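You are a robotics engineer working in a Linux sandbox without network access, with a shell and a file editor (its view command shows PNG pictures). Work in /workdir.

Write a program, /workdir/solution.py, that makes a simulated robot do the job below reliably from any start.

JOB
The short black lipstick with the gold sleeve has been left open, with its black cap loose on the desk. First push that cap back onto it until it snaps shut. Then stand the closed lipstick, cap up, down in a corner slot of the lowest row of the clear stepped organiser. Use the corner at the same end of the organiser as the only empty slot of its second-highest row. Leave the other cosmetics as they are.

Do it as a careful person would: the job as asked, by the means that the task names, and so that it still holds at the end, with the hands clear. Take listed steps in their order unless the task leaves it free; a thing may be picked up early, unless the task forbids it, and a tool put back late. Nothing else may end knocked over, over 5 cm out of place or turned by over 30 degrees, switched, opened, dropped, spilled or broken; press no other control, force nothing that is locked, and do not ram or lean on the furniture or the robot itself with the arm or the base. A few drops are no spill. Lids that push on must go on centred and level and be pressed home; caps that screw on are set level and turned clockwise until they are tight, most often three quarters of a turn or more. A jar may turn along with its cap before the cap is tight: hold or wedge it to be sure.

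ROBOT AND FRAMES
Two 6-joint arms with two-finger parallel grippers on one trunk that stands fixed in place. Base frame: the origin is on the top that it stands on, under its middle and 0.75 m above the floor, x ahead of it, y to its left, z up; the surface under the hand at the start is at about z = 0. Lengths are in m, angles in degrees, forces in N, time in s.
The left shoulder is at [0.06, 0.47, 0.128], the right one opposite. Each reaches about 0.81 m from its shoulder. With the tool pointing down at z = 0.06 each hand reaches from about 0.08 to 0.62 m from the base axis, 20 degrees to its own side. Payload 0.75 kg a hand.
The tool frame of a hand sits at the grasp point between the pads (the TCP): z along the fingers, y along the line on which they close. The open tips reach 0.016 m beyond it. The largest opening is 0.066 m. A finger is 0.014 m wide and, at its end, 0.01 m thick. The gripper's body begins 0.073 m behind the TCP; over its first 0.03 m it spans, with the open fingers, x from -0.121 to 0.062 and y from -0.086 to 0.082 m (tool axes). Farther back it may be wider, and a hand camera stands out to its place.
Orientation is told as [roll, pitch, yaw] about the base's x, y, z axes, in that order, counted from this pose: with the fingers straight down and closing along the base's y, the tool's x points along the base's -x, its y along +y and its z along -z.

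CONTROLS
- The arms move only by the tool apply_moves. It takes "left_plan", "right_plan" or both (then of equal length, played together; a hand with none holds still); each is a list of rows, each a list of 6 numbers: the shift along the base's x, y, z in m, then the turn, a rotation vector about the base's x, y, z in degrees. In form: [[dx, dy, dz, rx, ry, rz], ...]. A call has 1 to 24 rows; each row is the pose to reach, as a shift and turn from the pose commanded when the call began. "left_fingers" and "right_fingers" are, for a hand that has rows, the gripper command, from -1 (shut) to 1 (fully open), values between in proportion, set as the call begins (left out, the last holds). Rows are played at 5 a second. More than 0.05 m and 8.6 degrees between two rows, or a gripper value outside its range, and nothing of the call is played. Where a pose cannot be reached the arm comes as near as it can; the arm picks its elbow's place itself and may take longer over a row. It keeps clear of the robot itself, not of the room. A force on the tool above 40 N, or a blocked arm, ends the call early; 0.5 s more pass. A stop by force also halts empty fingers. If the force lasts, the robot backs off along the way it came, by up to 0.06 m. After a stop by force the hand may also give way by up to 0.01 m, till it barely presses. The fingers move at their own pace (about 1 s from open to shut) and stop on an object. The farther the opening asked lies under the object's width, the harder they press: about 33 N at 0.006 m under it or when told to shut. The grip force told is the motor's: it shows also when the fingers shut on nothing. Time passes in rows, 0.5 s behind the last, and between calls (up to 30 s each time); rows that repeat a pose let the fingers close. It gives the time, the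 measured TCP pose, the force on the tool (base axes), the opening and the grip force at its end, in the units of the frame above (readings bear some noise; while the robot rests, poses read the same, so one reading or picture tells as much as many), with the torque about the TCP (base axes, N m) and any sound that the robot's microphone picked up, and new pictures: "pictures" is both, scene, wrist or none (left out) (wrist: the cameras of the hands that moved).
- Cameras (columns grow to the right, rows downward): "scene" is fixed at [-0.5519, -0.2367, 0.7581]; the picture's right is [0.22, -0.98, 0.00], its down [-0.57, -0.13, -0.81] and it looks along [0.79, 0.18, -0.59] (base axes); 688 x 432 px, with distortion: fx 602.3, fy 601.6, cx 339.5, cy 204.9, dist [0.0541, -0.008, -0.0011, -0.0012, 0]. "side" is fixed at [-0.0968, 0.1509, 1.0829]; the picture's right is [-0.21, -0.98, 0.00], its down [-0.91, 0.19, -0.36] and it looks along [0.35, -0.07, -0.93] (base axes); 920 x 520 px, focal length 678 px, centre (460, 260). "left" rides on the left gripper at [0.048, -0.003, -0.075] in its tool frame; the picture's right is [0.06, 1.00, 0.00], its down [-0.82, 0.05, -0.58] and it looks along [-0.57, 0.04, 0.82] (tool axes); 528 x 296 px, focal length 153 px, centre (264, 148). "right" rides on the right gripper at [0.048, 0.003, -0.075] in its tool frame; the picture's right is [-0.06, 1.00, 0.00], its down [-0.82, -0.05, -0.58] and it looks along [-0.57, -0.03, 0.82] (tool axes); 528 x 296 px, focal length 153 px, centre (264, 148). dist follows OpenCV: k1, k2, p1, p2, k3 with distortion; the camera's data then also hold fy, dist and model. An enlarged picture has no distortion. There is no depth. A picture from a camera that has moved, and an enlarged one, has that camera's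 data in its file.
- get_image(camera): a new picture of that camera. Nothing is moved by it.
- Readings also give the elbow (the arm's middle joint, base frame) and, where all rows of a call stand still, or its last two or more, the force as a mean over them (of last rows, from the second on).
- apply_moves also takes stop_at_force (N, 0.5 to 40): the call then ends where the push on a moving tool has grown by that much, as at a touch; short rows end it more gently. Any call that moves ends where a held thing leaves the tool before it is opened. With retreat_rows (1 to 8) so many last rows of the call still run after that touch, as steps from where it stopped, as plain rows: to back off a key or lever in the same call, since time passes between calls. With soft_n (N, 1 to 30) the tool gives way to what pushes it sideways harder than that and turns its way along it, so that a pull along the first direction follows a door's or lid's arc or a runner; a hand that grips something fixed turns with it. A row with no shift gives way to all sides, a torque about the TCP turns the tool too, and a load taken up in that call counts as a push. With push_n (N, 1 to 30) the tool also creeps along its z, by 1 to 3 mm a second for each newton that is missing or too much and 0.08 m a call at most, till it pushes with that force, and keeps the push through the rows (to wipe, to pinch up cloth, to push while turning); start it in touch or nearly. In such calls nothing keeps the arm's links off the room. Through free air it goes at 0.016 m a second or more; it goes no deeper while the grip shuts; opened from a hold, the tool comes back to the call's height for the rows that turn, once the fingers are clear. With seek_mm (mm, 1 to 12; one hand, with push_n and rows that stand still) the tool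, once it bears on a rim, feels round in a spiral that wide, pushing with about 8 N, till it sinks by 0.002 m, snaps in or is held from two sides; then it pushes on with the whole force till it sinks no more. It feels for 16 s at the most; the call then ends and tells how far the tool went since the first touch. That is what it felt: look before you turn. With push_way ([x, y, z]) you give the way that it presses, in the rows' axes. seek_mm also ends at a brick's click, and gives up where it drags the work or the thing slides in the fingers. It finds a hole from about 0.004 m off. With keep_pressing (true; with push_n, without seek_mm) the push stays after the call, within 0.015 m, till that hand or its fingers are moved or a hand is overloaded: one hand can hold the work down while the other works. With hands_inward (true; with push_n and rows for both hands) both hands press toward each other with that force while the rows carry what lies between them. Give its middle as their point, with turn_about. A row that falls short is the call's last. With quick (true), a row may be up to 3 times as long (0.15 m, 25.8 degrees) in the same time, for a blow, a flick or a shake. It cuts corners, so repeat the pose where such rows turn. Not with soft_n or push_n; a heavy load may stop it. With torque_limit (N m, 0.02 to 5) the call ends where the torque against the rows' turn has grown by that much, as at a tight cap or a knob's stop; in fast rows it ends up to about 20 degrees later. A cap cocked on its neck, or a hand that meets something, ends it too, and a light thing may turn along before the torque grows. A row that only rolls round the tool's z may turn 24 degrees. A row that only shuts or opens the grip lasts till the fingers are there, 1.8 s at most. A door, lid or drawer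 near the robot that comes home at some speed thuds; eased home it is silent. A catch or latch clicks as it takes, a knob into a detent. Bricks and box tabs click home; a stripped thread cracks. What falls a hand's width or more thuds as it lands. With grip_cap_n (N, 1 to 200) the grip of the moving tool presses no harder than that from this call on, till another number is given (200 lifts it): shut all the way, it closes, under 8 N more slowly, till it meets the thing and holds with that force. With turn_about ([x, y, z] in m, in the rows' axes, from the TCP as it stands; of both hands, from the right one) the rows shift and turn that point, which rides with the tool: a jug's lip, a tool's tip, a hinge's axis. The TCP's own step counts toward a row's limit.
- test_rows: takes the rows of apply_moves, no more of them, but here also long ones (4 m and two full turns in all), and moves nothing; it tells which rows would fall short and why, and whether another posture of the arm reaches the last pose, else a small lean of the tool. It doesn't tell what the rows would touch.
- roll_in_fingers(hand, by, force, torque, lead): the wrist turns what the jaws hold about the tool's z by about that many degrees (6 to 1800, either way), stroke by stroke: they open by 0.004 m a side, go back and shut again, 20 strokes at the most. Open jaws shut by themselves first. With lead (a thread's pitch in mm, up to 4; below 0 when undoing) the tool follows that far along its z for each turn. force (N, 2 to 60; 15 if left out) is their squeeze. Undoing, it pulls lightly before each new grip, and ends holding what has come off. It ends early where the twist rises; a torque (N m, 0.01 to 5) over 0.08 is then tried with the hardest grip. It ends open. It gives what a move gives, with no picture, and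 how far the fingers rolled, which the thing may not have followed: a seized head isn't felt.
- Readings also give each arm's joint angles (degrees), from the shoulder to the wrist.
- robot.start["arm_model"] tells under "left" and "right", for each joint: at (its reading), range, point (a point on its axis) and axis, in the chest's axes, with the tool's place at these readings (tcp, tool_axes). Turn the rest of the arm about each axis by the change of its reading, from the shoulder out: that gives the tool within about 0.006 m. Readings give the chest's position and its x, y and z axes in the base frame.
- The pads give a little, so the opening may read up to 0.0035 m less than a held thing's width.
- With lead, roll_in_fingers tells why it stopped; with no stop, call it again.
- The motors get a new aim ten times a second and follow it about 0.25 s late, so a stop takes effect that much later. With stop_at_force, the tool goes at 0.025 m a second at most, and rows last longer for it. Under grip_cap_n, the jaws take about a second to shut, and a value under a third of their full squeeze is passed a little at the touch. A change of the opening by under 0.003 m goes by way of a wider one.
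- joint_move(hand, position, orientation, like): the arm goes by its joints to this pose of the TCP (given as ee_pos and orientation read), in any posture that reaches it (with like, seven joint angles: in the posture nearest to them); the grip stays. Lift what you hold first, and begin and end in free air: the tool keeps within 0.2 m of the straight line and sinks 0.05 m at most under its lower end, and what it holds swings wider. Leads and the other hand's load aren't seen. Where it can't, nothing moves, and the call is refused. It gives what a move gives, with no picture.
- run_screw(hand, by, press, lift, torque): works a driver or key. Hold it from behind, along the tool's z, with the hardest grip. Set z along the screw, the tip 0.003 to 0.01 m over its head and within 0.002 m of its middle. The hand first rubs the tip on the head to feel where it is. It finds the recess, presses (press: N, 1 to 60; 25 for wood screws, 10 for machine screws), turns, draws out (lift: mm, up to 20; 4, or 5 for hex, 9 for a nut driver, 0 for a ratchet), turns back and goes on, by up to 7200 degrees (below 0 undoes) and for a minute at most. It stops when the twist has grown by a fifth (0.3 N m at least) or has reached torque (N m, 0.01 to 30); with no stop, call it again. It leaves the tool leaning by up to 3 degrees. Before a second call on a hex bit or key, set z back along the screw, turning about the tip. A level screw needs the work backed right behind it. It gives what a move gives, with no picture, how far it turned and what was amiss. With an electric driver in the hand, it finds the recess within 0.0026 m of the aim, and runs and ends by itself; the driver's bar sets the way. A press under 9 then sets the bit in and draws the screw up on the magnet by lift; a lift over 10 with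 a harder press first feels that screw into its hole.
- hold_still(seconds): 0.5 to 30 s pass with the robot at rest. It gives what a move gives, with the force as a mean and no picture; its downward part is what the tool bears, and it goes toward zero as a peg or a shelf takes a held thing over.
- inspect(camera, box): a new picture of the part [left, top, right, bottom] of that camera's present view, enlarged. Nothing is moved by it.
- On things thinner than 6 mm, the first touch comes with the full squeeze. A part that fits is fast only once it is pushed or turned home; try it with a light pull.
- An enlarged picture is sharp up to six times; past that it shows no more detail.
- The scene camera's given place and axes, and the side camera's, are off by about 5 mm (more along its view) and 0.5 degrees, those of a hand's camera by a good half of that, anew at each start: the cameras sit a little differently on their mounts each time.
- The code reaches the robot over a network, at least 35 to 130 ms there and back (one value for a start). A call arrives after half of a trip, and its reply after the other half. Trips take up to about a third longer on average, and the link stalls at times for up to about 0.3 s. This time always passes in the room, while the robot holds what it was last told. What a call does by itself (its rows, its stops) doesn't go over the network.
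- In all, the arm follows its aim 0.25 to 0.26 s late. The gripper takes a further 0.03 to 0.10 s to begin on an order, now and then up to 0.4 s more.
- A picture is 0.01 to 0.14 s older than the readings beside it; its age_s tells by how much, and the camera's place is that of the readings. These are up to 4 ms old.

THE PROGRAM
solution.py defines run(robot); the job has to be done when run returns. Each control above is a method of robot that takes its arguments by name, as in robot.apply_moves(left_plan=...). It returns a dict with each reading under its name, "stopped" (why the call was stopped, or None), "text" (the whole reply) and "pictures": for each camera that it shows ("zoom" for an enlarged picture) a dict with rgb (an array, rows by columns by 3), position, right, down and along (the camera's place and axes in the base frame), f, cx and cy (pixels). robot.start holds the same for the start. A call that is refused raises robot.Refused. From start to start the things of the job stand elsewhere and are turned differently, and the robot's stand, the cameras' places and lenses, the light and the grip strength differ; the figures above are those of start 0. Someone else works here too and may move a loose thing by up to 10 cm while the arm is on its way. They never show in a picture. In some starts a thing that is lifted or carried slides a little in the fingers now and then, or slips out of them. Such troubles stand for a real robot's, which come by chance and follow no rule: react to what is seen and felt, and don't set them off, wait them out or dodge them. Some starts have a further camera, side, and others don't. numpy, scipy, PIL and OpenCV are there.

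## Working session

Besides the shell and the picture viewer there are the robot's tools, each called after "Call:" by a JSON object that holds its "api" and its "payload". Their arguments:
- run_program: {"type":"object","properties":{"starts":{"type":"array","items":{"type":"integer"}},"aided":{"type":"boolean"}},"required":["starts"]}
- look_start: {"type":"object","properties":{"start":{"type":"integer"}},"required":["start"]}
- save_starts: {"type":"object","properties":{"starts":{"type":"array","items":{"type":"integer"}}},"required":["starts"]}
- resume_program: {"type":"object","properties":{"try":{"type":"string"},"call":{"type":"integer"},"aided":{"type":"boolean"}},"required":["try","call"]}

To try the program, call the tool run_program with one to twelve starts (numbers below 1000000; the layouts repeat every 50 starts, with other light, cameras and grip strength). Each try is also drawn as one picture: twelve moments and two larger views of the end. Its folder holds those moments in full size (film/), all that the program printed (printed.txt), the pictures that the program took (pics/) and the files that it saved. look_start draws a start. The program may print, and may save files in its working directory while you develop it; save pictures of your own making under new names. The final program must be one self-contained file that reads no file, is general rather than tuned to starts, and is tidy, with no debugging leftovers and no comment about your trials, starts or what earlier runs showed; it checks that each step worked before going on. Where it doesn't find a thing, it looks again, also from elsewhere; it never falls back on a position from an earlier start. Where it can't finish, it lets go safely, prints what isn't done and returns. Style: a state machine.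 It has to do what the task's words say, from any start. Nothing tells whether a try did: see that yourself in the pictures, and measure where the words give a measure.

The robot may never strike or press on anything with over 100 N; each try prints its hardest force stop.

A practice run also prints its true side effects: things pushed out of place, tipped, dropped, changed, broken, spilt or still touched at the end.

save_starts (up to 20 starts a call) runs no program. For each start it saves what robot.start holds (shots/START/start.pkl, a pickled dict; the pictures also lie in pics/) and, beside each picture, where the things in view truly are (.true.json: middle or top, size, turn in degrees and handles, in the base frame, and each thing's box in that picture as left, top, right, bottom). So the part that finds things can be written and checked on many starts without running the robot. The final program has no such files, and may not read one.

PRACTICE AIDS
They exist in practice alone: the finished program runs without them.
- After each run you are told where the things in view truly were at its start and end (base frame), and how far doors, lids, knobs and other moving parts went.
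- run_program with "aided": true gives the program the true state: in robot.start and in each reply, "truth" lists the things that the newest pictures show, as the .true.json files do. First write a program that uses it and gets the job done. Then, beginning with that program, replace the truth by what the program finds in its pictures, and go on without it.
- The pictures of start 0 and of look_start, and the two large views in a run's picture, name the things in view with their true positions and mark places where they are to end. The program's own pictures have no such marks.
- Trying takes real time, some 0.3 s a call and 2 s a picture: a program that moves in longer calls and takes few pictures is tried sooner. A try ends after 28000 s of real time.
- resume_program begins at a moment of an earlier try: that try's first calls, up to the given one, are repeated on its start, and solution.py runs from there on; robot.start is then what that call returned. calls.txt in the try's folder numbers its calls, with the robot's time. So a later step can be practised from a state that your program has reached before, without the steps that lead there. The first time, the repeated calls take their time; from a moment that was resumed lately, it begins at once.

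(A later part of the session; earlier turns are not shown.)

Call:
{"api": "run_program", "payload": {"starts": [40,140,240,79,153,188,238,253]}}

```text
start 40: the program ran to its end; ended at 142 s after 124 calls; force stops 0; side effects: none; picture: runs/040_start40/film.png
truly, at the start (base frame, m): black lipstick middle [0.007, -0.244, 0.014], turned -180.0 degrees; front row sixth slot top [0.3, -0.18, 0.003], turned -89.0 degrees; white charger plug middle [0.523, 0.494, 0.087], turned -131.0 degrees; canister lid middle [0.444, 0.618, 0.108], turned -30.0 degrees; lamp head middle [0.5, 0.62, 0.153], turned to -0.1 degrees (shut -15.0, open 50.0); sweet tub lid middle [0.401, -0.58, 0.109], turned -128.0 degrees; white charger cord middle [0.448, 0.566, 0.039]; clear green box lid middle [0.542, 0.434, 0.073], turned to -0.0 degrees (shut 0.0, open 115.0); yellow lamb figure middle [0.476, 0.424, 0.026], turned -55.0 degrees; clear jar lid middle [0.534, 0.497, 0.055], turned -90.0 degrees; mint pen cap middle [0.516, 0.321, 0.13], turned -59.0 degrees; plastic sticker wallet middle [0.303, 0.474, 0.014], turned -72.0 degrees; round hamster figure middle [0.496, 0.354, 0.048], turned -62.0 degrees; red and white canister middle [0.444, 0.618, 0.056], turned -30.0 degrees; green-capped pen cap middle [0.502, 0.292, 0.123], turned -59.0 degrees; black sunglasses middle [0.498, -0.431, 0.094], turned -98.0 degrees
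truly, at the end (base frame, m): black lipstick middle [0.3, -0.18, 0.017], turned 151.0 degrees; front row sixth slot top [0.3, -0.18, 0.003], turned -89.0 degrees; white charger plug middle [0.523, 0.494, 0.087], turned -131.0 degrees; canister lid middle [0.444, 0.618, 0.108], turned -30.0 degrees; lamp head middle [0.5, 0.62, 0.153], turned to -0.1 degrees (shut -15.0, open 50.0); white charger cord middle [0.448, 0.566, 0.039]; clear green box lid middle [0.542, 0.434, 0.073], turned to -0.0 degrees (shut 0.0, open 115.0); yellow lamb figure middle [0.476, 0.424, 0.026], turned -55.0 degrees; clear jar lid middle [0.534, 0.497, 0.055], turned -90.0 degrees; mint pen cap middle [0.516, 0.321, 0.13], turned -59.0 degrees; plastic sticker wallet middle [0.303, 0.474, 0.014], turned -72.0 degrees; round hamster figure middle [0.496, 0.354, 0.048], turned -62.0 degrees; red and white canister middle [0.444, 0.618, 0.056], turned -30.0 degrees; green-capped pen cap middle [0.502, 0.292, 0.123], turned -59.0 degrees; colourful sticker magazine middle [0.301, 0.415, 0.006], turned -87.0 degrees; purple exercise book middle [0.28, 0.442, 0.01], turned -85.0 degrees
truly, parts that move: lamp head turns from -15 (shut) to 50 (open) degrees: -0.1 at the start, -0.1 to -0.1 on the way, -0.1 at the end; clear green box lid turns from 0 (shut) to 115 (open) degrees: -0 at the start, -0 to -0 on the way, -0 at the end; black lipstick sleeve turns from 0 (shut) to 300 (open) degrees: -0 at the start, -0 to 3.3 on the way, 3.2 at the end; black lipstick bullet slides from 0 (shut) to 14 (open) mm: -0 at the start, -0 to 0.1 on the way, 0.1 at the end
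Done: the lipstick is capped and stands in the corner slot.

start 140: the program ran to its end; ended at 137 s after 121 calls; force stops 0; side effects: none; picture: runs/040_start140/film.png
truly, at the start (base frame, m): black lipstick middle [0.007, -0.244, 0.014], turned -180.0 degrees; front row sixth slot top [0.3, -0.18, 0.003], turned -89.0 degrees; white charger plug middle [0.523, 0.494, 0.087], turned -131.0 degrees; canister lid middle [0.444, 0.618, 0.108], turned -30.0 degrees; lamp head middle [0.5, 0.62, 0.153], turned to -0.1 degrees (shut -15.0, open 50.0); white charger cord middle [0.448, 0.566, 0.039]; clear green box lid middle [0.542, 0.434, 0.073], turned to -0.0 degrees (shut 0.0, open 115.0); yellow lamb figure middle [0.476, 0.424, 0.026], turned -55.0 degrees; clear jar lid middle [0.534, 0.497, 0.055], turned -90.0 degrees; plastic sticker wallet middle [0.303, 0.474, 0.014], turned -72.0 degrees; round hamster figure middle [0.496, 0.354, 0.048], turned -62.0 degrees; red and white canister middle [0.444, 0.618, 0.056], turned -30.0 degrees; green-capped pen cap middle [0.502, 0.292, 0.123], turned -59.0 degrees; colourful sticker magazine middle [0.301, 0.415, 0.006], turned -87.0 degrees; purple exercise book middle [0.28, 0.442, 0.01], turned -85.0 degrees; clear plastic jar middle [0.534, 0.497, 0.029], turned -90.0 degrees
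truly, at the end (base frame, m): black lipstick middle [0.3, -0.179, 0.017], turned 149.0 degrees; front row sixth slot top [0.3, -0.18, 0.003], turned -89.0 degrees; white charger plug middle [0.523, 0.494, 0.087], turned -131.0 degrees; canister lid middle [0.444, 0.618, 0.108], turned -30.0 degrees; lamp head middle [0.5, 0.62, 0.153], turned to -0.1 degrees (shut -15.0, open 50.0); white charger cord middle [0.448, 0.566, 0.039]; clear green box lid middle [0.542, 0.434, 0.073], turned to -0.0 degrees (shut 0.0, open 115.0); yellow lamb figure middle [0.476, 0.424, 0.026], turned -55.0 degrees; clear jar lid middle [0.534, 0.497, 0.055], turned -90.0 degrees; plastic sticker wallet middle [0.303, 0.474, 0.014], turned -72.0 degrees; round hamster figure middle [0.496, 0.354, 0.048], turned -62.0 degrees; red and white canister middle [0.444, 0.618, 0.056], turned -30.0 degrees; green-capped pen cap middle [0.502, 0.292, 0.123], turned -59.0 degrees; colourful sticker magazine middle [0.301, 0.415, 0.006], turned -87.0 degrees; purple exercise book middle [0.28, 0.442, 0.01], turned -85.0 degrees; clear plastic jar middle [0.534, 0.497, 0.029], turned -90.0 degrees
truly, parts that move: lamp head turns from -15 (shut) to 50 (open) degrees: -0.1 at the start, -0.1 to -0.1 on the way, -0.1 at the end; clear green box lid turns from 0 (shut) to 115 (open) degrees: -0 at the start, -0 to -0 on the way, -0 at the end; black lipstick sleeve turns from 0 (shut) to 300 (open) degrees: -0 at the start, -0 to 0.5 on the way, -0 at the end; black lipstick bullet slides from 0 (shut) to 14 (open) mm: -0 at the start, -0 to -0 on the way, -0 at the end
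Done: the lipstick is capped and stands in the corner slot.

start 240: the program ran to its end; ended at 167 s after 105 calls; force stops 0; side effects: none; picture: runs/040_start240/film.png
truly, at the start (base frame, m): black lipstick middle [0.007, -0.244, 0.014], turned -180.0 degrees; front row sixth slot top [0.3, -0.18, 0.003], turned -89.0 degrees; beige square lip gloss wand middle [0.377, -0.05, 0.103], turned -90.0 degrees; square dusty pink lip gloss wand middle [0.351, -0.051, 0.079], turned -90.0 degrees; plum lip gloss wand middle [0.377, -0.072, 0.103], turned -90.0 degrees; square mauve-pink lip gloss wand middle [0.351, -0.077, 0.078], turned -90.0 degrees; dark teal lip gloss wand middle [0.377, -0.097, 0.103], turned -90.0 degrees; black-capped rosewood lip gloss wand middle [0.351, -0.105, 0.078], turned -90.0 degrees; beige square lip gloss middle [0.377, -0.05, 0.074], turned -90.0 degrees; square dusty pink lip gloss middle [0.351, -0.051, 0.054], turned -90.0 degrees; plum lip gloss middle [0.377, -0.072, 0.075], turned -90.0 degrees; pink rosette lip gloss wand middle [0.377, -0.124, 0.102], turned -90.0 degrees; square mauve-pink lip gloss middle [0.351, -0.077, 0.054], turned -90.0 degrees; black-capped terracotta lip gloss wand middle [0.352, -0.131, 0.078], turned -90.0 degrees; dark teal lip gloss middle [0.377, -0.097, 0.075], turned -90.0 degrees; slim nude lip gloss middle [0.314, -0.024, 0.007], turned -83.0 degrees
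truly, at the end (base frame, m): black lipstick middle [0.3, -0.179, 0.017], turned 153.0 degrees; front row sixth slot top [0.3, -0.18, 0.003], turned -89.0 degrees; sweet tub lid middle [0.401, -0.58, 0.109], turned -128.0 degrees; black sunglasses middle [0.498, -0.431, 0.094], turned -98.0 degrees; powder compact lid middle [0.35, -0.516, 0.025], turned to 0.1 degrees (shut 0.0, open 100.0); powder compact catch middle [0.328, -0.497, 0.01], slid to -0.0 (shut 0.0, open 0.002); cream jar lid middle [0.248, -0.573, 0.05], turned -115.0 degrees; purple exercise book middle [0.28, 0.442, 0.01], turned -85.0 degrees; plastic sticker wallet middle [0.303, 0.474, 0.014], turned -72.0 degrees; small wire sunglasses middle [0.478, -0.381, 0.065], turned -90.0 degrees; colourful sticker magazine middle [0.301, 0.415, 0.006], turned -87.0 degrees; green mouse mat middle [0.362, -0.414, 0.001], turned -93.0 degrees; lower puzzle magazine middle [0.293, 0.419, 0.002], turned -87.0 degrees; pink piglet powder compact middle [0.35, -0.516, 0.008], turned -132.0 degrees; mint pen cap middle [0.516, 0.321, 0.13], turned -59.0 degrees; green-capped pen cap middle [0.502, 0.292, 0.123], turned -59.0 degrees
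truly, parts that move: powder compact lid turns from 0 (shut) to 100 (open) degrees: 0.1 at the start, 0.1 to 0.1 on the way, 0.1 at the end; pale pink basket right handle turns from 0 (shut) to 104 (open) degrees: -0 at the start, -0 to -0 on the way, -0 at the end; grey-blue basket left handle turns from 0 (shut) to 104 (open) degrees: -0 at the start, -0 to -0 on the way, -0 at the end; powder compact catch slides from 0 (shut) to 2 (open) mm: -0 at the start, -0 to -0 on the way, -0 at the end; black lipstick sleeve turns from 0 (shut) to 300 (open) degrees: -0 at the start, -0 to 0.2 on the way, -0 at the end; black lipstick bullet slides from 0 (shut) to 14 (open) mm: -0 at the start, -0 to -0 on the way, -0 at the end
Done: the lipstick is capped and stands in the corner slot.

start 79: the program ran to its end; ended at 128 s after 85 calls; force stops 0; side effects: none; picture: runs/040_start79/film.png
truly, at the start (base frame, m): black lipstick middle [0.114, -0.13, 0.014], turned 154.0 degrees; front row sixth slot top [0.35, -0.18, 0.003], turned -89.0 degrees; square dusty pink lip gloss wand middle [0.401, -0.051, 0.079], turned -90.0 degrees; square mauve-pink lip gloss wand middle [0.401, -0.077, 0.078], turned -90.0 degrees; beige square lip gloss wand middle [0.427, -0.05, 0.103], turned -90.0 degrees; plum lip gloss wand middle [0.427, -0.072, 0.103], turned -90.0 degrees; black-capped rosewood lip gloss wand middle [0.401, -0.105, 0.078], turned -90.0 degrees; dark teal lip gloss wand middle [0.427, -0.097, 0.103], turned -90.0 degrees; lilac lip gloss wand middle [0.268, -0.033, 0.009], turned -6.0 degrees; coral lip gloss wand middle [0.299, -0.044, 0.007], turned 4.0 degrees; black-capped terracotta lip gloss wand middle [0.402,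 -0.131, 0.078], turned -90.0 degrees; square dusty pink lip gloss middle [0.401, -0.051, 0.054], turned -90.0 degrees; sweet tub lid middle [0.451, -0.58, 0.109], turned -128.0 degrees; lilac lip gloss middle [0.266, -0.055, 0.008], turned -6.0 degrees; red and white lipstick middle [0.237, -0.031, 0.01], turned 174.0 degrees; pink rosette lip gloss wand middle [0.427, -0.124, 0.102], turned -90.0 degrees
truly, at the end (base frame, m): black lipstick middle [0.351, -0.181, 0.017], turned 145.0 degrees; front row sixth slot top [0.35, -0.18, 0.003], turned -89.0 degrees; cream jar lid middle [0.298, -0.573, 0.05], turned -115.0 degrees; purple exercise book middle [0.33, 0.442, 0.01], turned -85.0 degrees; plastic sticker wallet middle [0.353, 0.474, 0.014], turned -72.0 degrees; colourful sticker magazine middle [0.351, 0.415, 0.006], turned -87.0 degrees; sweet tub lid middle [0.451, -0.58, 0.109], turned -128.0 degrees; lower puzzle magazine middle [0.343, 0.419, 0.002], turned -87.0 degrees; powder compact catch middle [0.378, -0.497, 0.01], slid to -0.0 (shut 0.0, open 0.002); powder compact lid middle [0.4, -0.516, 0.025], turned to 0.1 degrees (shut 0.0, open 100.0); green mouse mat middle [0.412, -0.414, 0.001], turned -93.0 degrees; yellow lip gloss middle [0.328, -0.278, 0.011], turned -102.0 degrees; white cream jar middle [0.298, -0.573, 0.027], turned -115.0 degrees; yellow lip gloss wand middle [0.349, -0.282, 0.011], turned -102.0 degrees; pink piglet powder compact middle [0.4, -0.516, 0.008], turned -132.0 degrees; black sunglasses middle [0.548, -0.431, 0.094], turned -98.0 degrees
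truly, parts that move: powder compact lid turns from 0 (shut) to 100 (open) degrees: 0.1 at the start, 0.1 to 0.1 on the way, 0.1 at the end; powder compact catch slides from 0 (shut) to 2 (open) mm: -0 at the start, -0 to -0 on the way, -0 at the end; black lipstick sleeve turns from 0 (shut) to 300 (open) degrees: -0 at the start, -0 to -0 on the way, -0 at the end; black lipstick bullet slides from 0 (shut) to 14 (open) mm: -0 at the start, -0 to -0 on the way, -0 at the end
Done: the lipstick is capped and stands in the corner slot.

start 153: the program ran to its end; ended at 164 s after 247 calls; force stops 0; side effects: none; picture: runs/040_start153/film.png
truly, at the start (base frame, m): black lipstick middle [0.078, -0.111, 0.014], turned 53.0 degrees; front row sixth slot top [0.3, -0.18, 0.003], turned -89.0 degrees; canister lid middle [0.444, 0.618, 0.108], turned -30.0 degrees; white charger plug middle [0.523, 0.494, 0.087], turned -131.0 degrees; lamp head middle [0.5, 0.62, 0.153], turned to -0.1 degrees (shut -15.0, open 50.0); white charger cord middle [0.448, 0.566, 0.039]; clear green box lid middle [0.542, 0.434, 0.073], turned to -0.0 degrees (shut 0.0, open 115.0); clear jar lid middle [0.534, 0.497, 0.055], turned -90.0 degrees; yellow lamb figure middle [0.476, 0.424, 0.026], turned -55.0 degrees; mint pen cap middle [0.516, 0.321, 0.13], turned -59.0 degrees; plastic sticker wallet middle [0.303, 0.474, 0.014], turned -72.0 degrees; short black pen cap middle [0.531, 0.325, 0.123], turned -58.0 degrees; red and white canister middle [0.444, 0.618, 0.056], turned -30.0 degrees; round hamster figure middle [0.496, 0.354, 0.048], turned -62.0 degrees; green-capped pen cap middle [0.502, 0.292, 0.123], turned -59.0 degrees; colourful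 sticker magazine middle [0.301, 0.415, 0.006], turned -87.0 degrees
truly, at the end (base frame, m): black lipstick middle [0.299, -0.179, 0.017], turned 21.0 degrees; front row sixth slot top [0.3, -0.18, 0.003], turned -89.0 degrees; canister lid middle [0.444, 0.618, 0.108], turned -30.0 degrees; white charger plug middle [0.523, 0.494, 0.087], turned -131.0 degrees; lamp head middle [0.5, 0.62, 0.153], turned to -0.1 degrees (shut -15.0, open 50.0); white charger cord middle [0.448, 0.566, 0.039]; clear green box lid middle [0.542, 0.434, 0.073], turned to -0.0 degrees (shut 0.0, open 115.0); clear jar lid middle [0.534, 0.497, 0.055], turned -90.0 degrees; yellow lamb figure middle [0.476, 0.424, 0.026], turned -55.0 degrees; mint pen cap middle [0.516, 0.321, 0.13], turned -59.0 degrees; plastic sticker wallet middle [0.303, 0.474, 0.014], turned -72.0 degrees; short black pen cap middle [0.531, 0.325, 0.123], turned -58.0 degrees; red and white canister middle [0.444, 0.618, 0.056], turned -30.0 degrees; round hamster figure middle [0.496, 0.354, 0.048], turned -62.0 degrees; green-capped pen cap middle [0.502, 0.292, 0.123], turned -59.0 degrees; colourful sticker magazine middle [0.301, 0.415, 0.006], turned -87.0 degrees
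truly, parts that move: lamp head turns from -15 (shut) to 50 (open) degrees: -0.1 at the start, -0.1 to -0.1 on the way, -0.1 at the end; clear green box lid turns from 0 (shut) to 115 (open) degrees: -0 at the start, -0 to -0 on the way, -0 at the end; black lipstick sleeve turns from 0 (shut) to 300 (open) degrees: -0 at the start, -0 to 0.5 on the way, -0 at the end; black lipstick bullet slides from 0 (shut) to 14 (open) mm: -0 at the start, -0 to -0 on the way, -0 at the end
Done: the lipstick is capped and stands in the corner slot.

start 188: the program ran to its end; ended at 150 s after 125 calls; force stops 0; side effects: none; picture: runs/040_start188/film.png
truly, at the start (base frame, m): black lipstick middle [0.016, -0.103, 0.014], turned 116.0 degrees; front row sixth slot top [0.3, -0.18, 0.003], turned -89.0 degrees; white charger plug middle [0.523, 0.494, 0.087], turned -131.0 degrees; canister lid middle [0.444, 0.618, 0.108], turned -30.0 degrees; lamp head middle [0.5, 0.62, 0.153], turned to -0.1 degrees (shut -15.0, open 50.0); white charger cord middle [0.448, 0.566, 0.039]; clear green box lid middle [0.542, 0.434, 0.073], turned to -0.0 degrees (shut 0.0, open 115.0); clear jar lid middle [0.534, 0.497, 0.055], turned -90.0 degrees; yellow lamb figure middle [0.476, 0.424, 0.026], turned -55.0 degrees; mint pen cap middle [0.516, 0.321, 0.13], turned -59.0 degrees; plastic sticker wallet middle [0.303, 0.474, 0.014], turned -72.0 degrees; short black pen cap middle [0.531, 0.325, 0.123], turned -58.0 degrees; red and white canister middle [0.444, 0.618, 0.056], turned -30.0 degrees; round hamster figure middle [0.496, 0.354, 0.048], turned -62.0 degrees; green-capped pen cap middle [0.502, 0.292, 0.123], turned -59.0 degrees; colourful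 sticker magazine middle [0.301, 0.415, 0.006], turned -87.0 degrees
truly, at the end (base frame, m): black lipstick middle [0.3, -0.18, 0.017], turned 87.0 degrees; front row sixth slot top [0.3, -0.18, 0.003], turned -89.0 degrees; white charger plug middle [0.523, 0.494, 0.087], turned -131.0 degrees; canister lid middle [0.444, 0.618, 0.108], turned -30.0 degrees; lamp head middle [0.5, 0.62, 0.153], turned to -0.1 degrees (shut -15.0, open 50.0); white charger cord middle [0.448, 0.566, 0.039]; clear green box lid middle [0.542, 0.434, 0.073], turned to -0.0 degrees (shut 0.0, open 115.0); clear jar lid middle [0.534, 0.497, 0.055], turned -90.0 degrees; yellow lamb figure middle [0.476, 0.424, 0.026], turned -55.0 degrees; mint pen cap middle [0.516, 0.321, 0.13], turned -59.0 degrees; plastic sticker wallet middle [0.303, 0.474, 0.014], turned -72.0 degrees; short black pen cap middle [0.531, 0.325, 0.123], turned -58.0 degrees; red and white canister middle [0.444, 0.618, 0.056], turned -30.0 degrees; round hamster figure middle [0.496, 0.354, 0.048], turned -62.0 degrees; green-capped pen cap middle [0.502, 0.292, 0.123], turned -59.0 degrees; colourful sticker magazine middle [0.301, 0.415, 0.006], turned -87.0 degrees
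truly, parts that move: lamp head turns from -15 (shut) to 50 (open) degrees: -0.1 at the start, -0.1 to -0.1 on the way, -0.1 at the end; clear green box lid turns from 0 (shut) to 115 (open) degrees: -0 at the start, -0 to -0 on the way, -0 at the end; black lipstick sleeve turns from 0 (shut) to 300 (open) degrees: -0 at the start, -0 to 3.9 on the way, 3.9 at the end; black lipstick bullet slides from 0 (shut) to 14 (open) mm: -0 at the start, -0 to 0.2 on the way, 0.2 at the end
Done: the lipstick is capped and stands in the corner slot.

start 238: the program ran to its end; ended at 137 s after 110 calls; force stops 0; side effects: none; picture: runs/040_start238/film.png
truly, at the start (base frame, m): black lipstick middle [0.016, -0.103, 0.014], turned 116.0 degrees; front row sixth slot top [0.3, -0.18, 0.003], turned -89.0 degrees; canister lid middle [0.444, 0.618, 0.108], turned -30.0 degrees; white charger plug middle [0.522, 0.494, 0.087], turned -131.0 degrees; lamp head middle [0.5, 0.62, 0.153], turned to -0.1 degrees (shut -15.0, open 50.0); sweet tub lid middle [0.401, -0.58, 0.109], turned -128.0 degrees; white charger cord middle [0.448, 0.567, 0.039]; clear green box lid middle [0.542, 0.434, 0.073], turned to -0.0 degrees (shut 0.0, open 115.0); clear jar lid middle [0.534, 0.497, 0.055], turned -90.0 degrees; yellow lamb figure middle [0.476, 0.424, 0.026], turned -55.0 degrees; mint pen cap middle [0.516, 0.321, 0.13], turned -59.0 degrees; plastic sticker wallet middle [0.303, 0.475, 0.014], turned -72.0 degrees; grey-blue click pen button middle [0.548, 0.327, 0.168], slid to -0.0 (shut 0.0, open 0.005); short black pen cap middle [0.531, 0.325, 0.123], turned -58.0 degrees; red and white canister middle [0.444, 0.618, 0.056], turned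 -30.0 degrees; round hamster figure middle [0.496, 0.354, 0.048], turned -62.0 degrees
truly, at the end (base frame, m): black lipstick middle [0.301, -0.178, 0.017], turned 51.0 degrees; front row sixth slot top [0.3, -0.18, 0.003], turned -89.0 degrees; white charger plug middle [0.522, 0.494, 0.087], turned -131.0 degrees; canister lid middle [0.444, 0.618, 0.108], turned -30.0 degrees; lamp head middle [0.5, 0.62, 0.153], turned to -0.1 degrees (shut -15.0, open 50.0); white charger cord middle [0.448, 0.567, 0.039]; clear green box lid middle [0.542, 0.434, 0.073], turned to -0.0 degrees (shut 0.0, open 115.0); clear jar lid middle [0.534, 0.497, 0.055], turned -90.0 degrees; yellow lamb figure middle [0.476, 0.424, 0.026], turned -55.0 degrees; mint pen cap middle [0.516, 0.321, 0.13], turned -59.0 degrees; plastic sticker wallet middle [0.303, 0.475, 0.014], turned -72.0 degrees; grey-blue click pen button middle [0.548, 0.327, 0.168], slid to -0.0 (shut 0.0, open 0.005); short black pen cap middle [0.531, 0.325, 0.123], turned -58.0 degrees; red and white canister middle [0.444, 0.618, 0.056], turned -30.0 degrees; round hamster figure middle [0.496, 0.354, 0.048], turned -62.0 degrees; green-capped pen cap middle [0.502, 0.292, 0.123], turned -59.0 degrees
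truly, parts that move: lamp head turns from -15 (shut) to 50 (open) degrees: -0.1 at the start, -0.1 to -0.1 on the way, -0.1 at the end; clear green box lid turns from 0 (shut) to 115 (open) degrees: -0 at the start, -0 to -0 on the way, -0 at the end; grey-blue click pen button slides from 0 (shut) to 5 (open) mm: -0 at the start, -0 to -0 on the way, -0 at the end; black lipstick sleeve turns from 0 (shut) to 300 (open) degrees: -0 at the start, -0 to 0.9 on the way, 0.9 at the end; black lipstick bullet slides from 0 (shut) to 14 (open) mm: -0 at the start, -0 to -0 on the way, 0 at the end
Done: the lipstick is capped and stands in the corner slot.

start 253: the program ran to its end; ended at 202 s after 210 calls; force stops 0; side effects: none; picture: runs/040_start253/film.png
truly, at the start (base frame, m): black lipstick middle [0.078, -0.111, 0.014], turned 53.0 degrees; front row sixth slot top [0.3, -0.18, 0.003], turned -89.0 degrees; square dusty pink lip gloss wand middle [0.351, -0.051, 0.079], turned -90.0 degrees; beige square lip gloss wand middle [0.377, -0.05, 0.103], turned -90.0 degrees; plum lip gloss wand middle [0.377, -0.072, 0.103], turned -90.0 degrees; square mauve-pink lip gloss wand middle [0.351, -0.077, 0.078], turned -90.0 degrees; dark teal lip gloss wand middle [0.377, -0.097, 0.103], turned -90.0 degrees; black-capped rosewood lip gloss wand middle [0.351, -0.105, 0.078], turned -90.0 degrees; pink rosette lip gloss wand middle [0.377, -0.124, 0.102], turned -90.0 degrees; beige square lip gloss middle [0.377, -0.05, 0.074], turned -90.0 degrees; black-capped terracotta lip gloss wand middle [0.352, -0.131, 0.078], turned -90.0 degrees; square dusty pink lip gloss middle [0.351, -0.051, 0.054], turned -90.0 degrees; plum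 lip gloss middle [0.377, -0.072, 0.075], turned -90.0 degrees; square mauve-pink lip gloss middle [0.351, -0.077, 0.054], turned -90.0 degrees; dark teal lip gloss middle [0.377, -0.097, 0.075], turned -90.0 degrees; black-capped rosewood lip gloss middle [0.351, -0.105, 0.052], turned -90.0 degrees
truly, at the end (base frame, m): black lipstick middle [0.301, -0.179, 0.017], turned 6.0 degrees; front row sixth slot top [0.3, -0.18, 0.003], turned -89.0 degrees; sweet tub lid middle [0.401, -0.58, 0.109], turned -128.0 degrees; black sunglasses middle [0.498, -0.431, 0.094], turned -98.0 degrees; powder compact lid middle [0.35, -0.516, 0.025], turned to 0.1 degrees (shut 0.0, open 100.0); powder compact catch middle [0.328, -0.497, 0.01], slid to -0.0 (shut 0.0, open 0.002); cream jar lid middle [0.248, -0.573, 0.05], turned -115.0 degrees; small wire sunglasses middle [0.478, -0.381, 0.065], turned -90.0 degrees; plastic sticker wallet middle [0.303, 0.474, 0.014], turned -72.0 degrees; purple exercise book middle [0.28, 0.442, 0.01], turned -85.0 degrees; green mouse mat middle [0.362, -0.414, 0.001], turned -93.0 degrees; colourful sticker magazine middle [0.301, 0.415, 0.006], turned -87.0 degrees; lower puzzle magazine middle [0.293, 0.419, 0.002], turned -87.0 degrees; pink piglet powder compact middle [0.35, -0.516, 0.008], turned -132.0 degrees; mint pen cap middle [0.516, 0.321, 0.13], turned -59.0 degrees; yellow lip gloss wand middle [0.299, -0.282, 0.011], turned -102.0 degrees
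truly, parts that move: powder compact lid turns from 0 (shut) to 100 (open) degrees: 0.1 at the start, 0.1 to 0.1 on the way, 0.1 at the end; black lipstick sleeve turns from 0 (shut) to 300 (open) degrees: -0 at the start, -0 to 2.3 on the way, 2.3 at the end; black lipstick bullet slides from 0 (shut) to 14 (open) mm: -0 at the start, -0 to 0.1 on the way, 0.1 at the end; powder compact catch slides from 0 (shut) to 2 (open) mm: -0 at the start, -0 to -0 on the way, -0 at the end
Done: the lipstick is capped and stands in the corner slot.
```

```bash
cd /workdir && mkdir -p keep5 && cp p[0-9]_*.py keep5/ && ls && wc -l p[0-9]_*.py && grep -E "find_organiser|END FIT|SETBACK|slot_offset" runs/040_start*/notes.txt | cut -c1-220 | head -80
```

```text
arm1.py
dev.py
ev.sh
fr.pkl
fr.py
fr2.py
fr3.py
fr4.py
keep
keep2
keep3
keep4
keep5
kin.py
l1.py
l2.py
l3.py
l4.py
l5.py
lib.py
m1.py
mk.sh
mont.py
mv.py
mvd.py
o0.txt
o1.py
o1.txt
o10.py
o2.py
o3.py
o4.py
o5.py
o6.py
o7.py
o8.py
o9.py
old
orgfits.pkl
orgviews.pkl
orgviews2.pkl
p0_head.py
p1_geo.py
p2_round.py
p3_org.py
p4_arm.py
p5_hand.py
p6_job.py
pics
plot.py
pv.py
q1.py
q10.py
q2.py
q3.py
q4.npy
q4.py
q5.npy
q5.py
q6.py
q7.py
q8.py
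q8_0.txt
q8_1.txt
q9.py
qlib.py
replay.py
runs
shots
sightviews.pkl
sl.py
sm.py
so.py
solution.py
st.py
start0
summ.py
t.png
t1.png
t1.py
t2.py
t3.py
t4.py
t5.py
tile.py
u1.py
u2.py
v1.py
x_drop.py
x_look.py
x_map.py
   36 p0_head.py
  215 p1_geo.py
  132 p2_round.py
  179 p3_org.py
  213 p4_arm.py
  225 p5_hand.py
  402 p6_job.py
 1402 total
runs/040_start140/notes.txt:#4 t=10 find_organiser P[ 271.34 -114.36    4.89] ax[ 6.37 -0.05] shift [-9.7  14.92  8.39] org=0.94 [0.95 0.96 0.86] [0.01 0.02 0.  ] 0.8s
runs/040_start140/notes.txt:#99 t=97 find_organiser P[ 273.45 -114.58   -1.18] ax[-1.85 -0.09] shift [ 2.11 -0.22 -6.07] org=0.93 [0.85 0.85 0.76] [0.06 0.02 0.  ] 0.5s
runs/040_start140/notes.txt:#102 t=100 find_organiser P[ 270.   -117.49    2.79] ax[7.46 0.92] shift [-3.45 -2.91  3.97] org=1.00 [0.93 1.   0.97] [0.04 0.08 0.  ] 0.5s
runs/040_start140/notes.txt:#104 t=106 slot_offset -> [-1.7 -0.4 42.6] slot P[ 288.9 -180.2    4.9] ax[ 6.3 -0.5] tilt [-1.5 -2.9] clos=1.00 org=1.00
runs/040_start140/notes.txt:#106 t=107 slot_offset -> [-0.1  0.9 43.7] slot P[ 289.2 -180.2    5.1] ax[ 6.  -0.5] tilt [-1.2 -3. ] clos=1.00 org=0.99
runs/040_start140/notes.txt:#108 t=110 slot_offset -> [-0.3 -0.1 30.6] slot P[ 289.4 -180.1    5.1] ax[ 5.9 -0.5] tilt [ 0.  -1.4] clos=0.93 org=0.98
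runs/040_start140/notes.txt:#110 t=112 slot_offset -> [-0.2  0.1 17.5] slot P[ 290.  -179.9    5.1] ax[ 6.  -0.5] tilt [1.1 0. ] clos=0.92 org=0.94
runs/040_start140/notes.txt:#112 t=115 slot_offset -> [ 0.  -0.5  4.8] slot P[ 290.3 -179.6    5.5] ax[ 6.4 -0.4] tilt [1.7 1.5] clos=0.78 org=0.90
runs/040_start140/notes.txt:#114 t=117 slot_offset -> [0.5 1.3 0.2] slot P[ 290.3 -180.1    6. ] ax[ 6.5 -0.1] tilt [1.7 1.7] clos=0.67 org=0.87
runs/040_start140/notes.txt:#120 t=128 find_organiser P[ 277.04 -114.57    0.73] ax[-1.41 -0.97] shift [ 4.93  2.18 -4.5 ] org=0.90 [0.86 0.51 0.91] [0.07 0.07 0.  ] 3.7s
runs/040_start140/notes.txt:#120 t=128 END FIT [ 1.7 -2.4 -2. ] off 2.0 share 0.83
runs/040_start153/notes.txt:#4 t=10 find_organiser P[285.95 -96.89   4.27] ax[ 3.13 -1.93] shift [ 2.62 11.51  3.8 ] org=0.96 [0.93 0.91 0.83] [0.04 0.03 0.  ] 0.6s
runs/040_start153/notes.txt:#221 t=123 find_organiser P[283.22 -99.13   5.38] ax[ 4.83 -1.51] shift [-2.73 -2.24  1.1 ] org=0.98 [0.94 0.95 0.85] [0.03 0.02 0.  ] 0.5s
runs/040_start153/notes.txt:#224 t=126 find_organiser P[ 282.2  -102.13    4.32] ax[ 3.62 -1.74] shift [-1.02 -3.   -1.05] org=0.98 [0.99 0.94 0.99] [0.   0.03 0.  ] 0.3s
runs/040_start153/notes.txt:#226 t=130 slot_offset -> [ 2.8 -0.4 41.6] slot P[ 297.1 -167.1    5.7] ax[ 3.6 -1.9] tilt [-2.6 -3.8] clos=1.00 org=1.00
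runs/040_start153/notes.txt:#228 t=132 slot_offset -> [ 1.4 -0.5 41.6] slot P[ 296.8 -167.2    5.7] ax[ 3.8 -1.9] tilt [-2.7 -3.9] clos=1.00 org=0.99
runs/040_start153/notes.txt:#230 t=134 slot_offset -> [-0.2  0.3 41.4] slot P[ 297.2 -167.     5.4] ax[ 3.6 -2. ] tilt [-2.4 -3.8] clos=1.00 org=1.00
runs/040_start153/notes.txt:#232 t=136 slot_offset -> [-0.1  1.6 29.1] slot P[ 297.2 -167.2    4.6] ax[ 3.7 -2. ] tilt [-1.5 -2.4] clos=1.00 org=0.96
runs/040_start153/notes.txt:#234 t=138 slot_offset -> [ 0.9  0.1 28.5] slot P[ 297.  -167.3    5.2] ax[ 3.9 -2. ] tilt [-1.9 -2.4] clos=1.00 org=0.96
runs/040_start153/notes.txt:#236 t=140 slot_offset -> [-0.3  0.4 18. ] slot P[ 296.8 -167.4    4.8] ax[ 3.7 -1.9] tilt [-0.7 -1. ] clos=1.00 org=0.94
runs/040_start153/notes.txt:#238 t=143 slot_offset -> [0.1 1.6 4.1] slot P[ 296.5 -168.     5.1] ax[ 4.  -1.6] tilt [-0.2  0.3] clos=0.75 org=0.88
runs/040_start153/notes.txt:#240 t=145 slot_offset -> [-0.3  1.  -0. ] slot P[ 296.4 -168.1    4.6] ax[ 4.1 -1.6] tilt [-0.2  0.9] clos=0.82 org=0.88
runs/040_start153/notes.txt:#246 t=156 find_organiser P[290.76 -96.79   0.33] ax[-4.2  -2.53] shift [12.46  7.86 -4.37] org=0.90 [0.85 0.47 0.89] [0.08 0.01 0.  ] 2.7s
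runs/040_start153/notes.txt:#246 t=156 END FIT [ 1.3 -2.2 -0.5] off 2.3 share 0.88
runs/040_start188/notes.txt:#4 t=10 find_organiser P[ 282.71 -106.09   -0.17] ax[ 4.88 -2.09] shift [ 5.67 19.03  7.82] org=0.97 [0.88 0.85 0.79] [0.03 0.03 0.  ] 0.6s
runs/040_start188/notes.txt:#101 t=108 find_organiser P[ 285.37 -106.36    0.7 ] ax[ 5.5  -2.16] shift [ 2.66 -0.27  0.87] org=0.97 [0.89 0.89 0.81] [0.02 0.   0.  ] 0.4s
runs/040_start188/notes.txt:#104 t=112 find_organiser P[ 286.68 -107.69    0.7 ] ax[ 4.52 -2.32] shift [ 1.32 -1.33  0.  ] org=0.98 [0.91 0.87 0.91] [0.04 0.05 0.  ] 0.5s
runs/040_start188/notes.txt:#106 t=117 slot_offset -> [-3.1 -1.4 40.4] slot P[ 299.3 -172.8    1.3] ax[ 4.8 -3. ] tilt [-2.6 -3.6] clos=0.88 org=0.98
runs/040_start188/notes.txt:#108 t=119 slot_offset -> [-1.3 -0.5 40.3] slot P[ 299.6 -172.1    1.8] ax[ 4.8 -3. ] tilt [-2.6 -3.5] clos=0.88 org=1.00
runs/040_start188/notes.txt:#110 t=121 slot_offset -> [-0.6 -0.3 40.9] slot P[ 299.8 -172.9    1.5] ax[ 4.8 -2.9] tilt [-2.6 -3.5] clos=0.88 org=0.97
runs/040_start188/notes.txt:#112 t=124 slot_offset -> [ 0.1  0.5 29. ] slot P[ 299.5 -173.5    1.2] ax[ 4.6 -2.8] tilt [-1.7 -1.9] clos=0.92 org=0.98
runs/040_start188/notes.txt:#114 t=126 slot_offset -> [-0.5  0.1 16.7] slot P[ 299.7 -173.7    1.3] ax[ 4.4 -2.7] tilt [-0.7 -0.5] clos=0.88 org=0.89
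runs/040_start188/notes.txt:#116 t=129 slot_offset -> [0.5 0.2 2.5] slot P[ 299.6 -174.7    1.4] ax[ 4.5 -2.3] tilt [0.  0.8] clos=0.80 org=0.86
runs/040_start188/notes.txt:#118 t=131 slot_offset -> [ 0.3 -0.1  0. ] slot P[ 299.7 -174.9    1.4] ax[ 4.5 -2.3] tilt [0.2 1. ] clos=0.83 org=0.86
runs/040_start188/notes.txt:#124 t=144 find_organiser P[ 286.8  -104.18   -4.22] ax[-2.   -2.12] shift [-2.25  5.6  -6.05] org=0.91 [0.82 0.48 0.89] [0.04 0.   0.  ] 0.5s
runs/040_start188/notes.txt:#124 t=144 END FIT [ 0.9 -2.5 -1.3] off 2.2 share 0.84
runs/040_start238/notes.txt:#5 t=13 find_organiser P[ 276.34 -108.95    2.87] ax[-2.38 -1.64] shift [-14.04  14.55  -2.72] org=0.96 [0.91 0.91 0.88] [0.01 0.   0.01] 0.6s
runs/040_start238/notes.txt:#84 t=98 find_organiser P[ 274.33 -106.51    6.5 ] ax[ 3.8  -2.03] shift [-2.01  2.45  3.62] org=0.97 [0.62 0.99 0.9 ] [0.02 0.02 0.  ] 0.4s
runs/040_start238/notes.txt:#87 t=101 find_organiser P[ 276.82 -107.75    7.32] ax[ 2.7  -1.87] shift [ 2.49 -1.25  0.83] org=1.00 [1. 1. 1.] [0.05 0.04 0.  ] 0.5s
runs/040_start238/notes.txt:#90 t=105 slot_offset -> [-3.5  0.8 41.7] slot P[ 288.6 -173.7    7.5] ax[ 4.1 -2.6] tilt [-3.3 -3.7] org=0.92
runs/040_start238/notes.txt:#92 t=107 slot_offset -> [ 0.   1.3 41. ] slot P[ 288.2 -173.4    7.6] ax[ 4.4 -2.5] tilt [-3.7 -3.8] clos=0.97 org=0.93
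runs/040_start238/notes.txt:#94 t=109 slot_offset -> [-0.1  0.6 40.7] slot P[ 288.5 -173.5    7.8] ax[ 4.4 -2.6] tilt [-3.5 -3.8] clos=0.97 org=0.93
runs/040_start238/notes.txt:#96 t=112 slot_offset -> [-0.2  0.7 29. ] slot P[ 288.5 -173.9    7.7] ax[ 4.2 -2.5] tilt [-2.6 -2.5] clos=0.97 org=0.88
runs/040_start238/notes.txt:#99 t=115 slot_offset -> [-1.1  0.3 17.7] slot P[ 289.  -174.2    7.4] ax[ 3.8 -2.4] tilt [-1.3 -1. ] org=0.85
runs/040_start238/notes.txt:#101 t=117 slot_offset -> [-0.5  0.1  4.9] slot P[ 289.7 -174.2    7.1] ax[ 3.7 -2.5] tilt [-0.4  0.7] clos=0.81 org=0.88
runs/040_start238/notes.txt:#103 t=120 slot_offset -> [1.4 1.7 0.7] slot P[ 288.5 -174.8    8.6] ax[ 4.1 -1.9] tilt [-0.6  0.2] clos=0.66 org=0.88
runs/040_start238/notes.txt:#109 t=132 find_organiser P[ 275.88 -108.35    2.77] ax[-2.22 -1.77] shift [-2.4   1.32 -5.7 ] org=0.93 [0.91 0.56 0.92] [0.01 0.02 0.  ] 0.5s
runs/040_start238/notes.txt:#109 t=132 END FIT [ 0.6  0.6 -1.4] off 1.0 share 0.82
runs/040_start240/notes.txt:#7 t=19 find_organiser NONE org=1.00
runs/040_start240/notes.txt:#9 t=25 find_organiser NONE org=1.00
runs/040_start240/notes.txt:#11 t=31 find_organiser NONE org=0.95
runs/040_start240/notes.txt:#15 t=45 find_organiser P[ 272.14 -113.65    0.07] ax[5.32 0.25] shift [-5.31  1.9   1.3 ] org=0.91 [0.53 0.73 0.75] [0.03 0.02 0.  ] 3.8s
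runs/040_start240/notes.txt:#84 t=129 find_organiser P[ 271.54 -112.29   -0.4 ] ax[ 1.89 -0.71] shift [-0.6   1.36 -0.46] org=1.00 [0.99 0.97 0.98] [0.02 0.   0.  ] 0.5s
runs/040_start240/notes.txt:#87 t=132 find_organiser P[ 272.18 -114.16    0.41] ax[ 5.11 -0.17] shift [ 0.63 -1.87  0.8 ] org=1.00 [0.99 0.94 0.96] [0.01 0.03 0.  ] 0.4s
runs/040_start240/notes.txt:#90 t=136 slot_offset -> [-0.7 -0.6 43.2] slot P[ 291.2 -176.7    0.5] ax[ 5.1 -0.9] tilt [-2.4 -3.2] org=0.92
runs/040_start240/notes.txt:#92 t=139 slot_offset -> [ 0.2  0.3 28.6] slot P[ 290.9 -176.9    1.1] ax[ 5.4 -0.8] tilt [-1.5 -1.9] clos=0.88 org=0.87
runs/040_start240/notes.txt:#94 t=142 slot_offset -> [-1.2  0.3 17.4] slot P[ 291.8 -176.6    0.3] ax[ 5.1 -1.2] tilt [-0.  -0.3] clos=0.93 org=0.87
runs/040_start240/notes.txt:#96 t=144 slot_offset -> [-1.3 -0.8  5.7] slot P[ 292.4 -176.2   -0.4] ax[ 5.2 -1.4] tilt [1.1 1.4] clos=0.74 org=0.84
runs/040_start240/notes.txt:#98 t=146 slot_offset -> [ 1.7  1.2 -0.9] slot P[ 291.4 -177.6    2.6] ax[ 6.  -0.3] tilt [0.4 1. ] clos=0.63 org=0.85
runs/040_start240/notes.txt:#104 t=158 find_organiser P[ 276.56 -113.7    -3.98] ax[-1.42 -0.75] shift [ 3.83  0.64 -5.85] org=0.89 [0.83 0.48 0.88] [0.05 0.03 0.  ] 3.1s
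runs/040_start240/notes.txt:#104 t=158 END FIT [ 2.4 -2.5 -4.7] off 1.6 share 0.82
runs/040_start253/notes.txt:#6 t=19 find_organiser P[287.29 -97.21  -3.64] ax[-3.51 -1.99] shift [-10.27  26.96  -9.67] org=0.98 [0.97 1.   0.92] [0.04 0.03 0.  ] 0.6s
runs/040_start253/notes.txt:#189 t=166 find_organiser P[282.67 -97.67  -0.35] ax[ 1.65 -1.67] shift [-4.62 -0.46  3.28] org=0.99 [0.98 1.   0.95] [0.02 0.03 0.  ] 0.5s
runs/040_start253/notes.txt:#192 t=169 find_organiser P[ 282.44 -101.1    -1.46] ax[ 1.02 -1.76] shift [-0.23 -3.43 -1.11] org=0.99 [1.   0.95 1.  ] [0.   0.03 0.  ] 0.3s
runs/040_start253/notes.txt:#195 t=174 slot_offset -> [-0.6 -0.8 39.6] slot P[ 297.4 -164.7   -0.1] ax[ 2.6 -2.2] tilt [-3.8 -3.1] org=0.88
runs/040_start253/notes.txt:#197 t=177 slot_offset -> [ 1.   1.8 27.4] slot P[ 296.9 -165.1    0.2] ax[ 2.7 -2. ] tilt [-3.  -2.2] clos=0.84 org=0.86
runs/040_start253/notes.txt:#199 t=179 slot_offset -> [-0.1 -0.5 26.7] slot P[ 297.1 -165.    -0.2] ax[ 2.6 -2.1] tilt [-2.7 -2. ] clos=0.82 org=0.86
runs/040_start253/notes.txt:#201 t=181 slot_offset -> [ 0.1 -0.  14.8] slot P[ 297.  -165.3   -1.2] ax[ 2.5 -2.4] tilt [-1.6 -0.2] clos=0.87 org=0.88
runs/040_start253/notes.txt:#203 t=184 slot_offset -> [0.6 1.2 1. ] slot P[ 296.  -166.4    0.4] ax[ 3.1 -1.6] tilt [-1.2  0.4] clos=0.76 org=0.86
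runs/040_start253/notes.txt:#209 t=196 find_organiser P[287.76 -96.63  -4.31] ax[-4.49 -2.32] shift [ 9.01  6.16 -4.42] org=0.93 [0.89 0.54 0.92] [0.06 0.07 0.  ] 0.6s
runs/040_start253/notes.txt:#209 t=196 END FIT [ 0.2 -0.4  2.3] off 1.2 share 0.86
runs/040_start40/notes.txt:#5 t=13 find_organiser P[ 278.87 -113.48    1.87] ax[-3.2  -0.65] shift [-2.22 -2.34  1.57] org=0.93 [0.74 0.77 0.83] [0.02 0.07 0.01] 0.6s
runs/040_start40/notes.txt:#102 t=105 find_organiser P[ 268.09 -117.78    4.31] ax[7.86 1.41] shift [-10.78  -4.3    2.44] org=0.98 [0.97 0.83 0.92] [0.07 0.02 0.  ] 0.5s
runs/040_start40/notes.txt:#105 t=108 find_organiser P[ 271.63 -115.2     7.36] ax[ 6.22 -0.07] shift [3.54 2.58 3.05] org=0.98 [0.96 1.   1.  ] [0.02 0.24 0.  ] 0.5s
runs/040_start40/notes.txt:#107 t=113 slot_offset -> [ 1.1  0.9 42.9] slot P[ 289.8 -180.6    7.8] ax[ 6. -0.] tilt [-2.7 -4.2] clos=1.00 org=0.98
runs/040_start40/notes.txt:#109 t=115 slot_offset -> [ 0.3 -0.6 43. ] slot P[ 289.5 -180.4    7.7] ax[6. 0.] tilt [-2.7 -4.2] clos=1.00 org=0.99
runs/040_start40/notes.txt:#111 t=117 slot_offset -> [-0.   0.3 31.1] slot P[ 290.2 -180.     7.1] ax[ 5.9 -0.2] tilt [-1.5 -2.5] clos=1.00 org=0.95
runs/040_start40/notes.txt:#113 t=120 slot_offset -> [ 0.2  0.1 17.9] slot P[ 290.5 -179.8    7.6] ax[ 5.9 -0.1] tilt [-0.5 -1.1] clos=0.97 org=0.91
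runs/040_start40/notes.txt:#115 t=122 slot_offset -> [0.2 0.6 3.7] slot P[ 290.9 -179.8    8.7] ax[5.8 0.3] tilt [ 0.6 -0. ] clos=0.86 org=0.89
runs/040_start40/notes.txt:#117 t=124 slot_offset -> [0.1 0.2 1.2] slot P[ 290.7 -179.7    8.5] ax[6.3 0.2] tilt [0.5 0.5] clos=0.91 org=0.86
```

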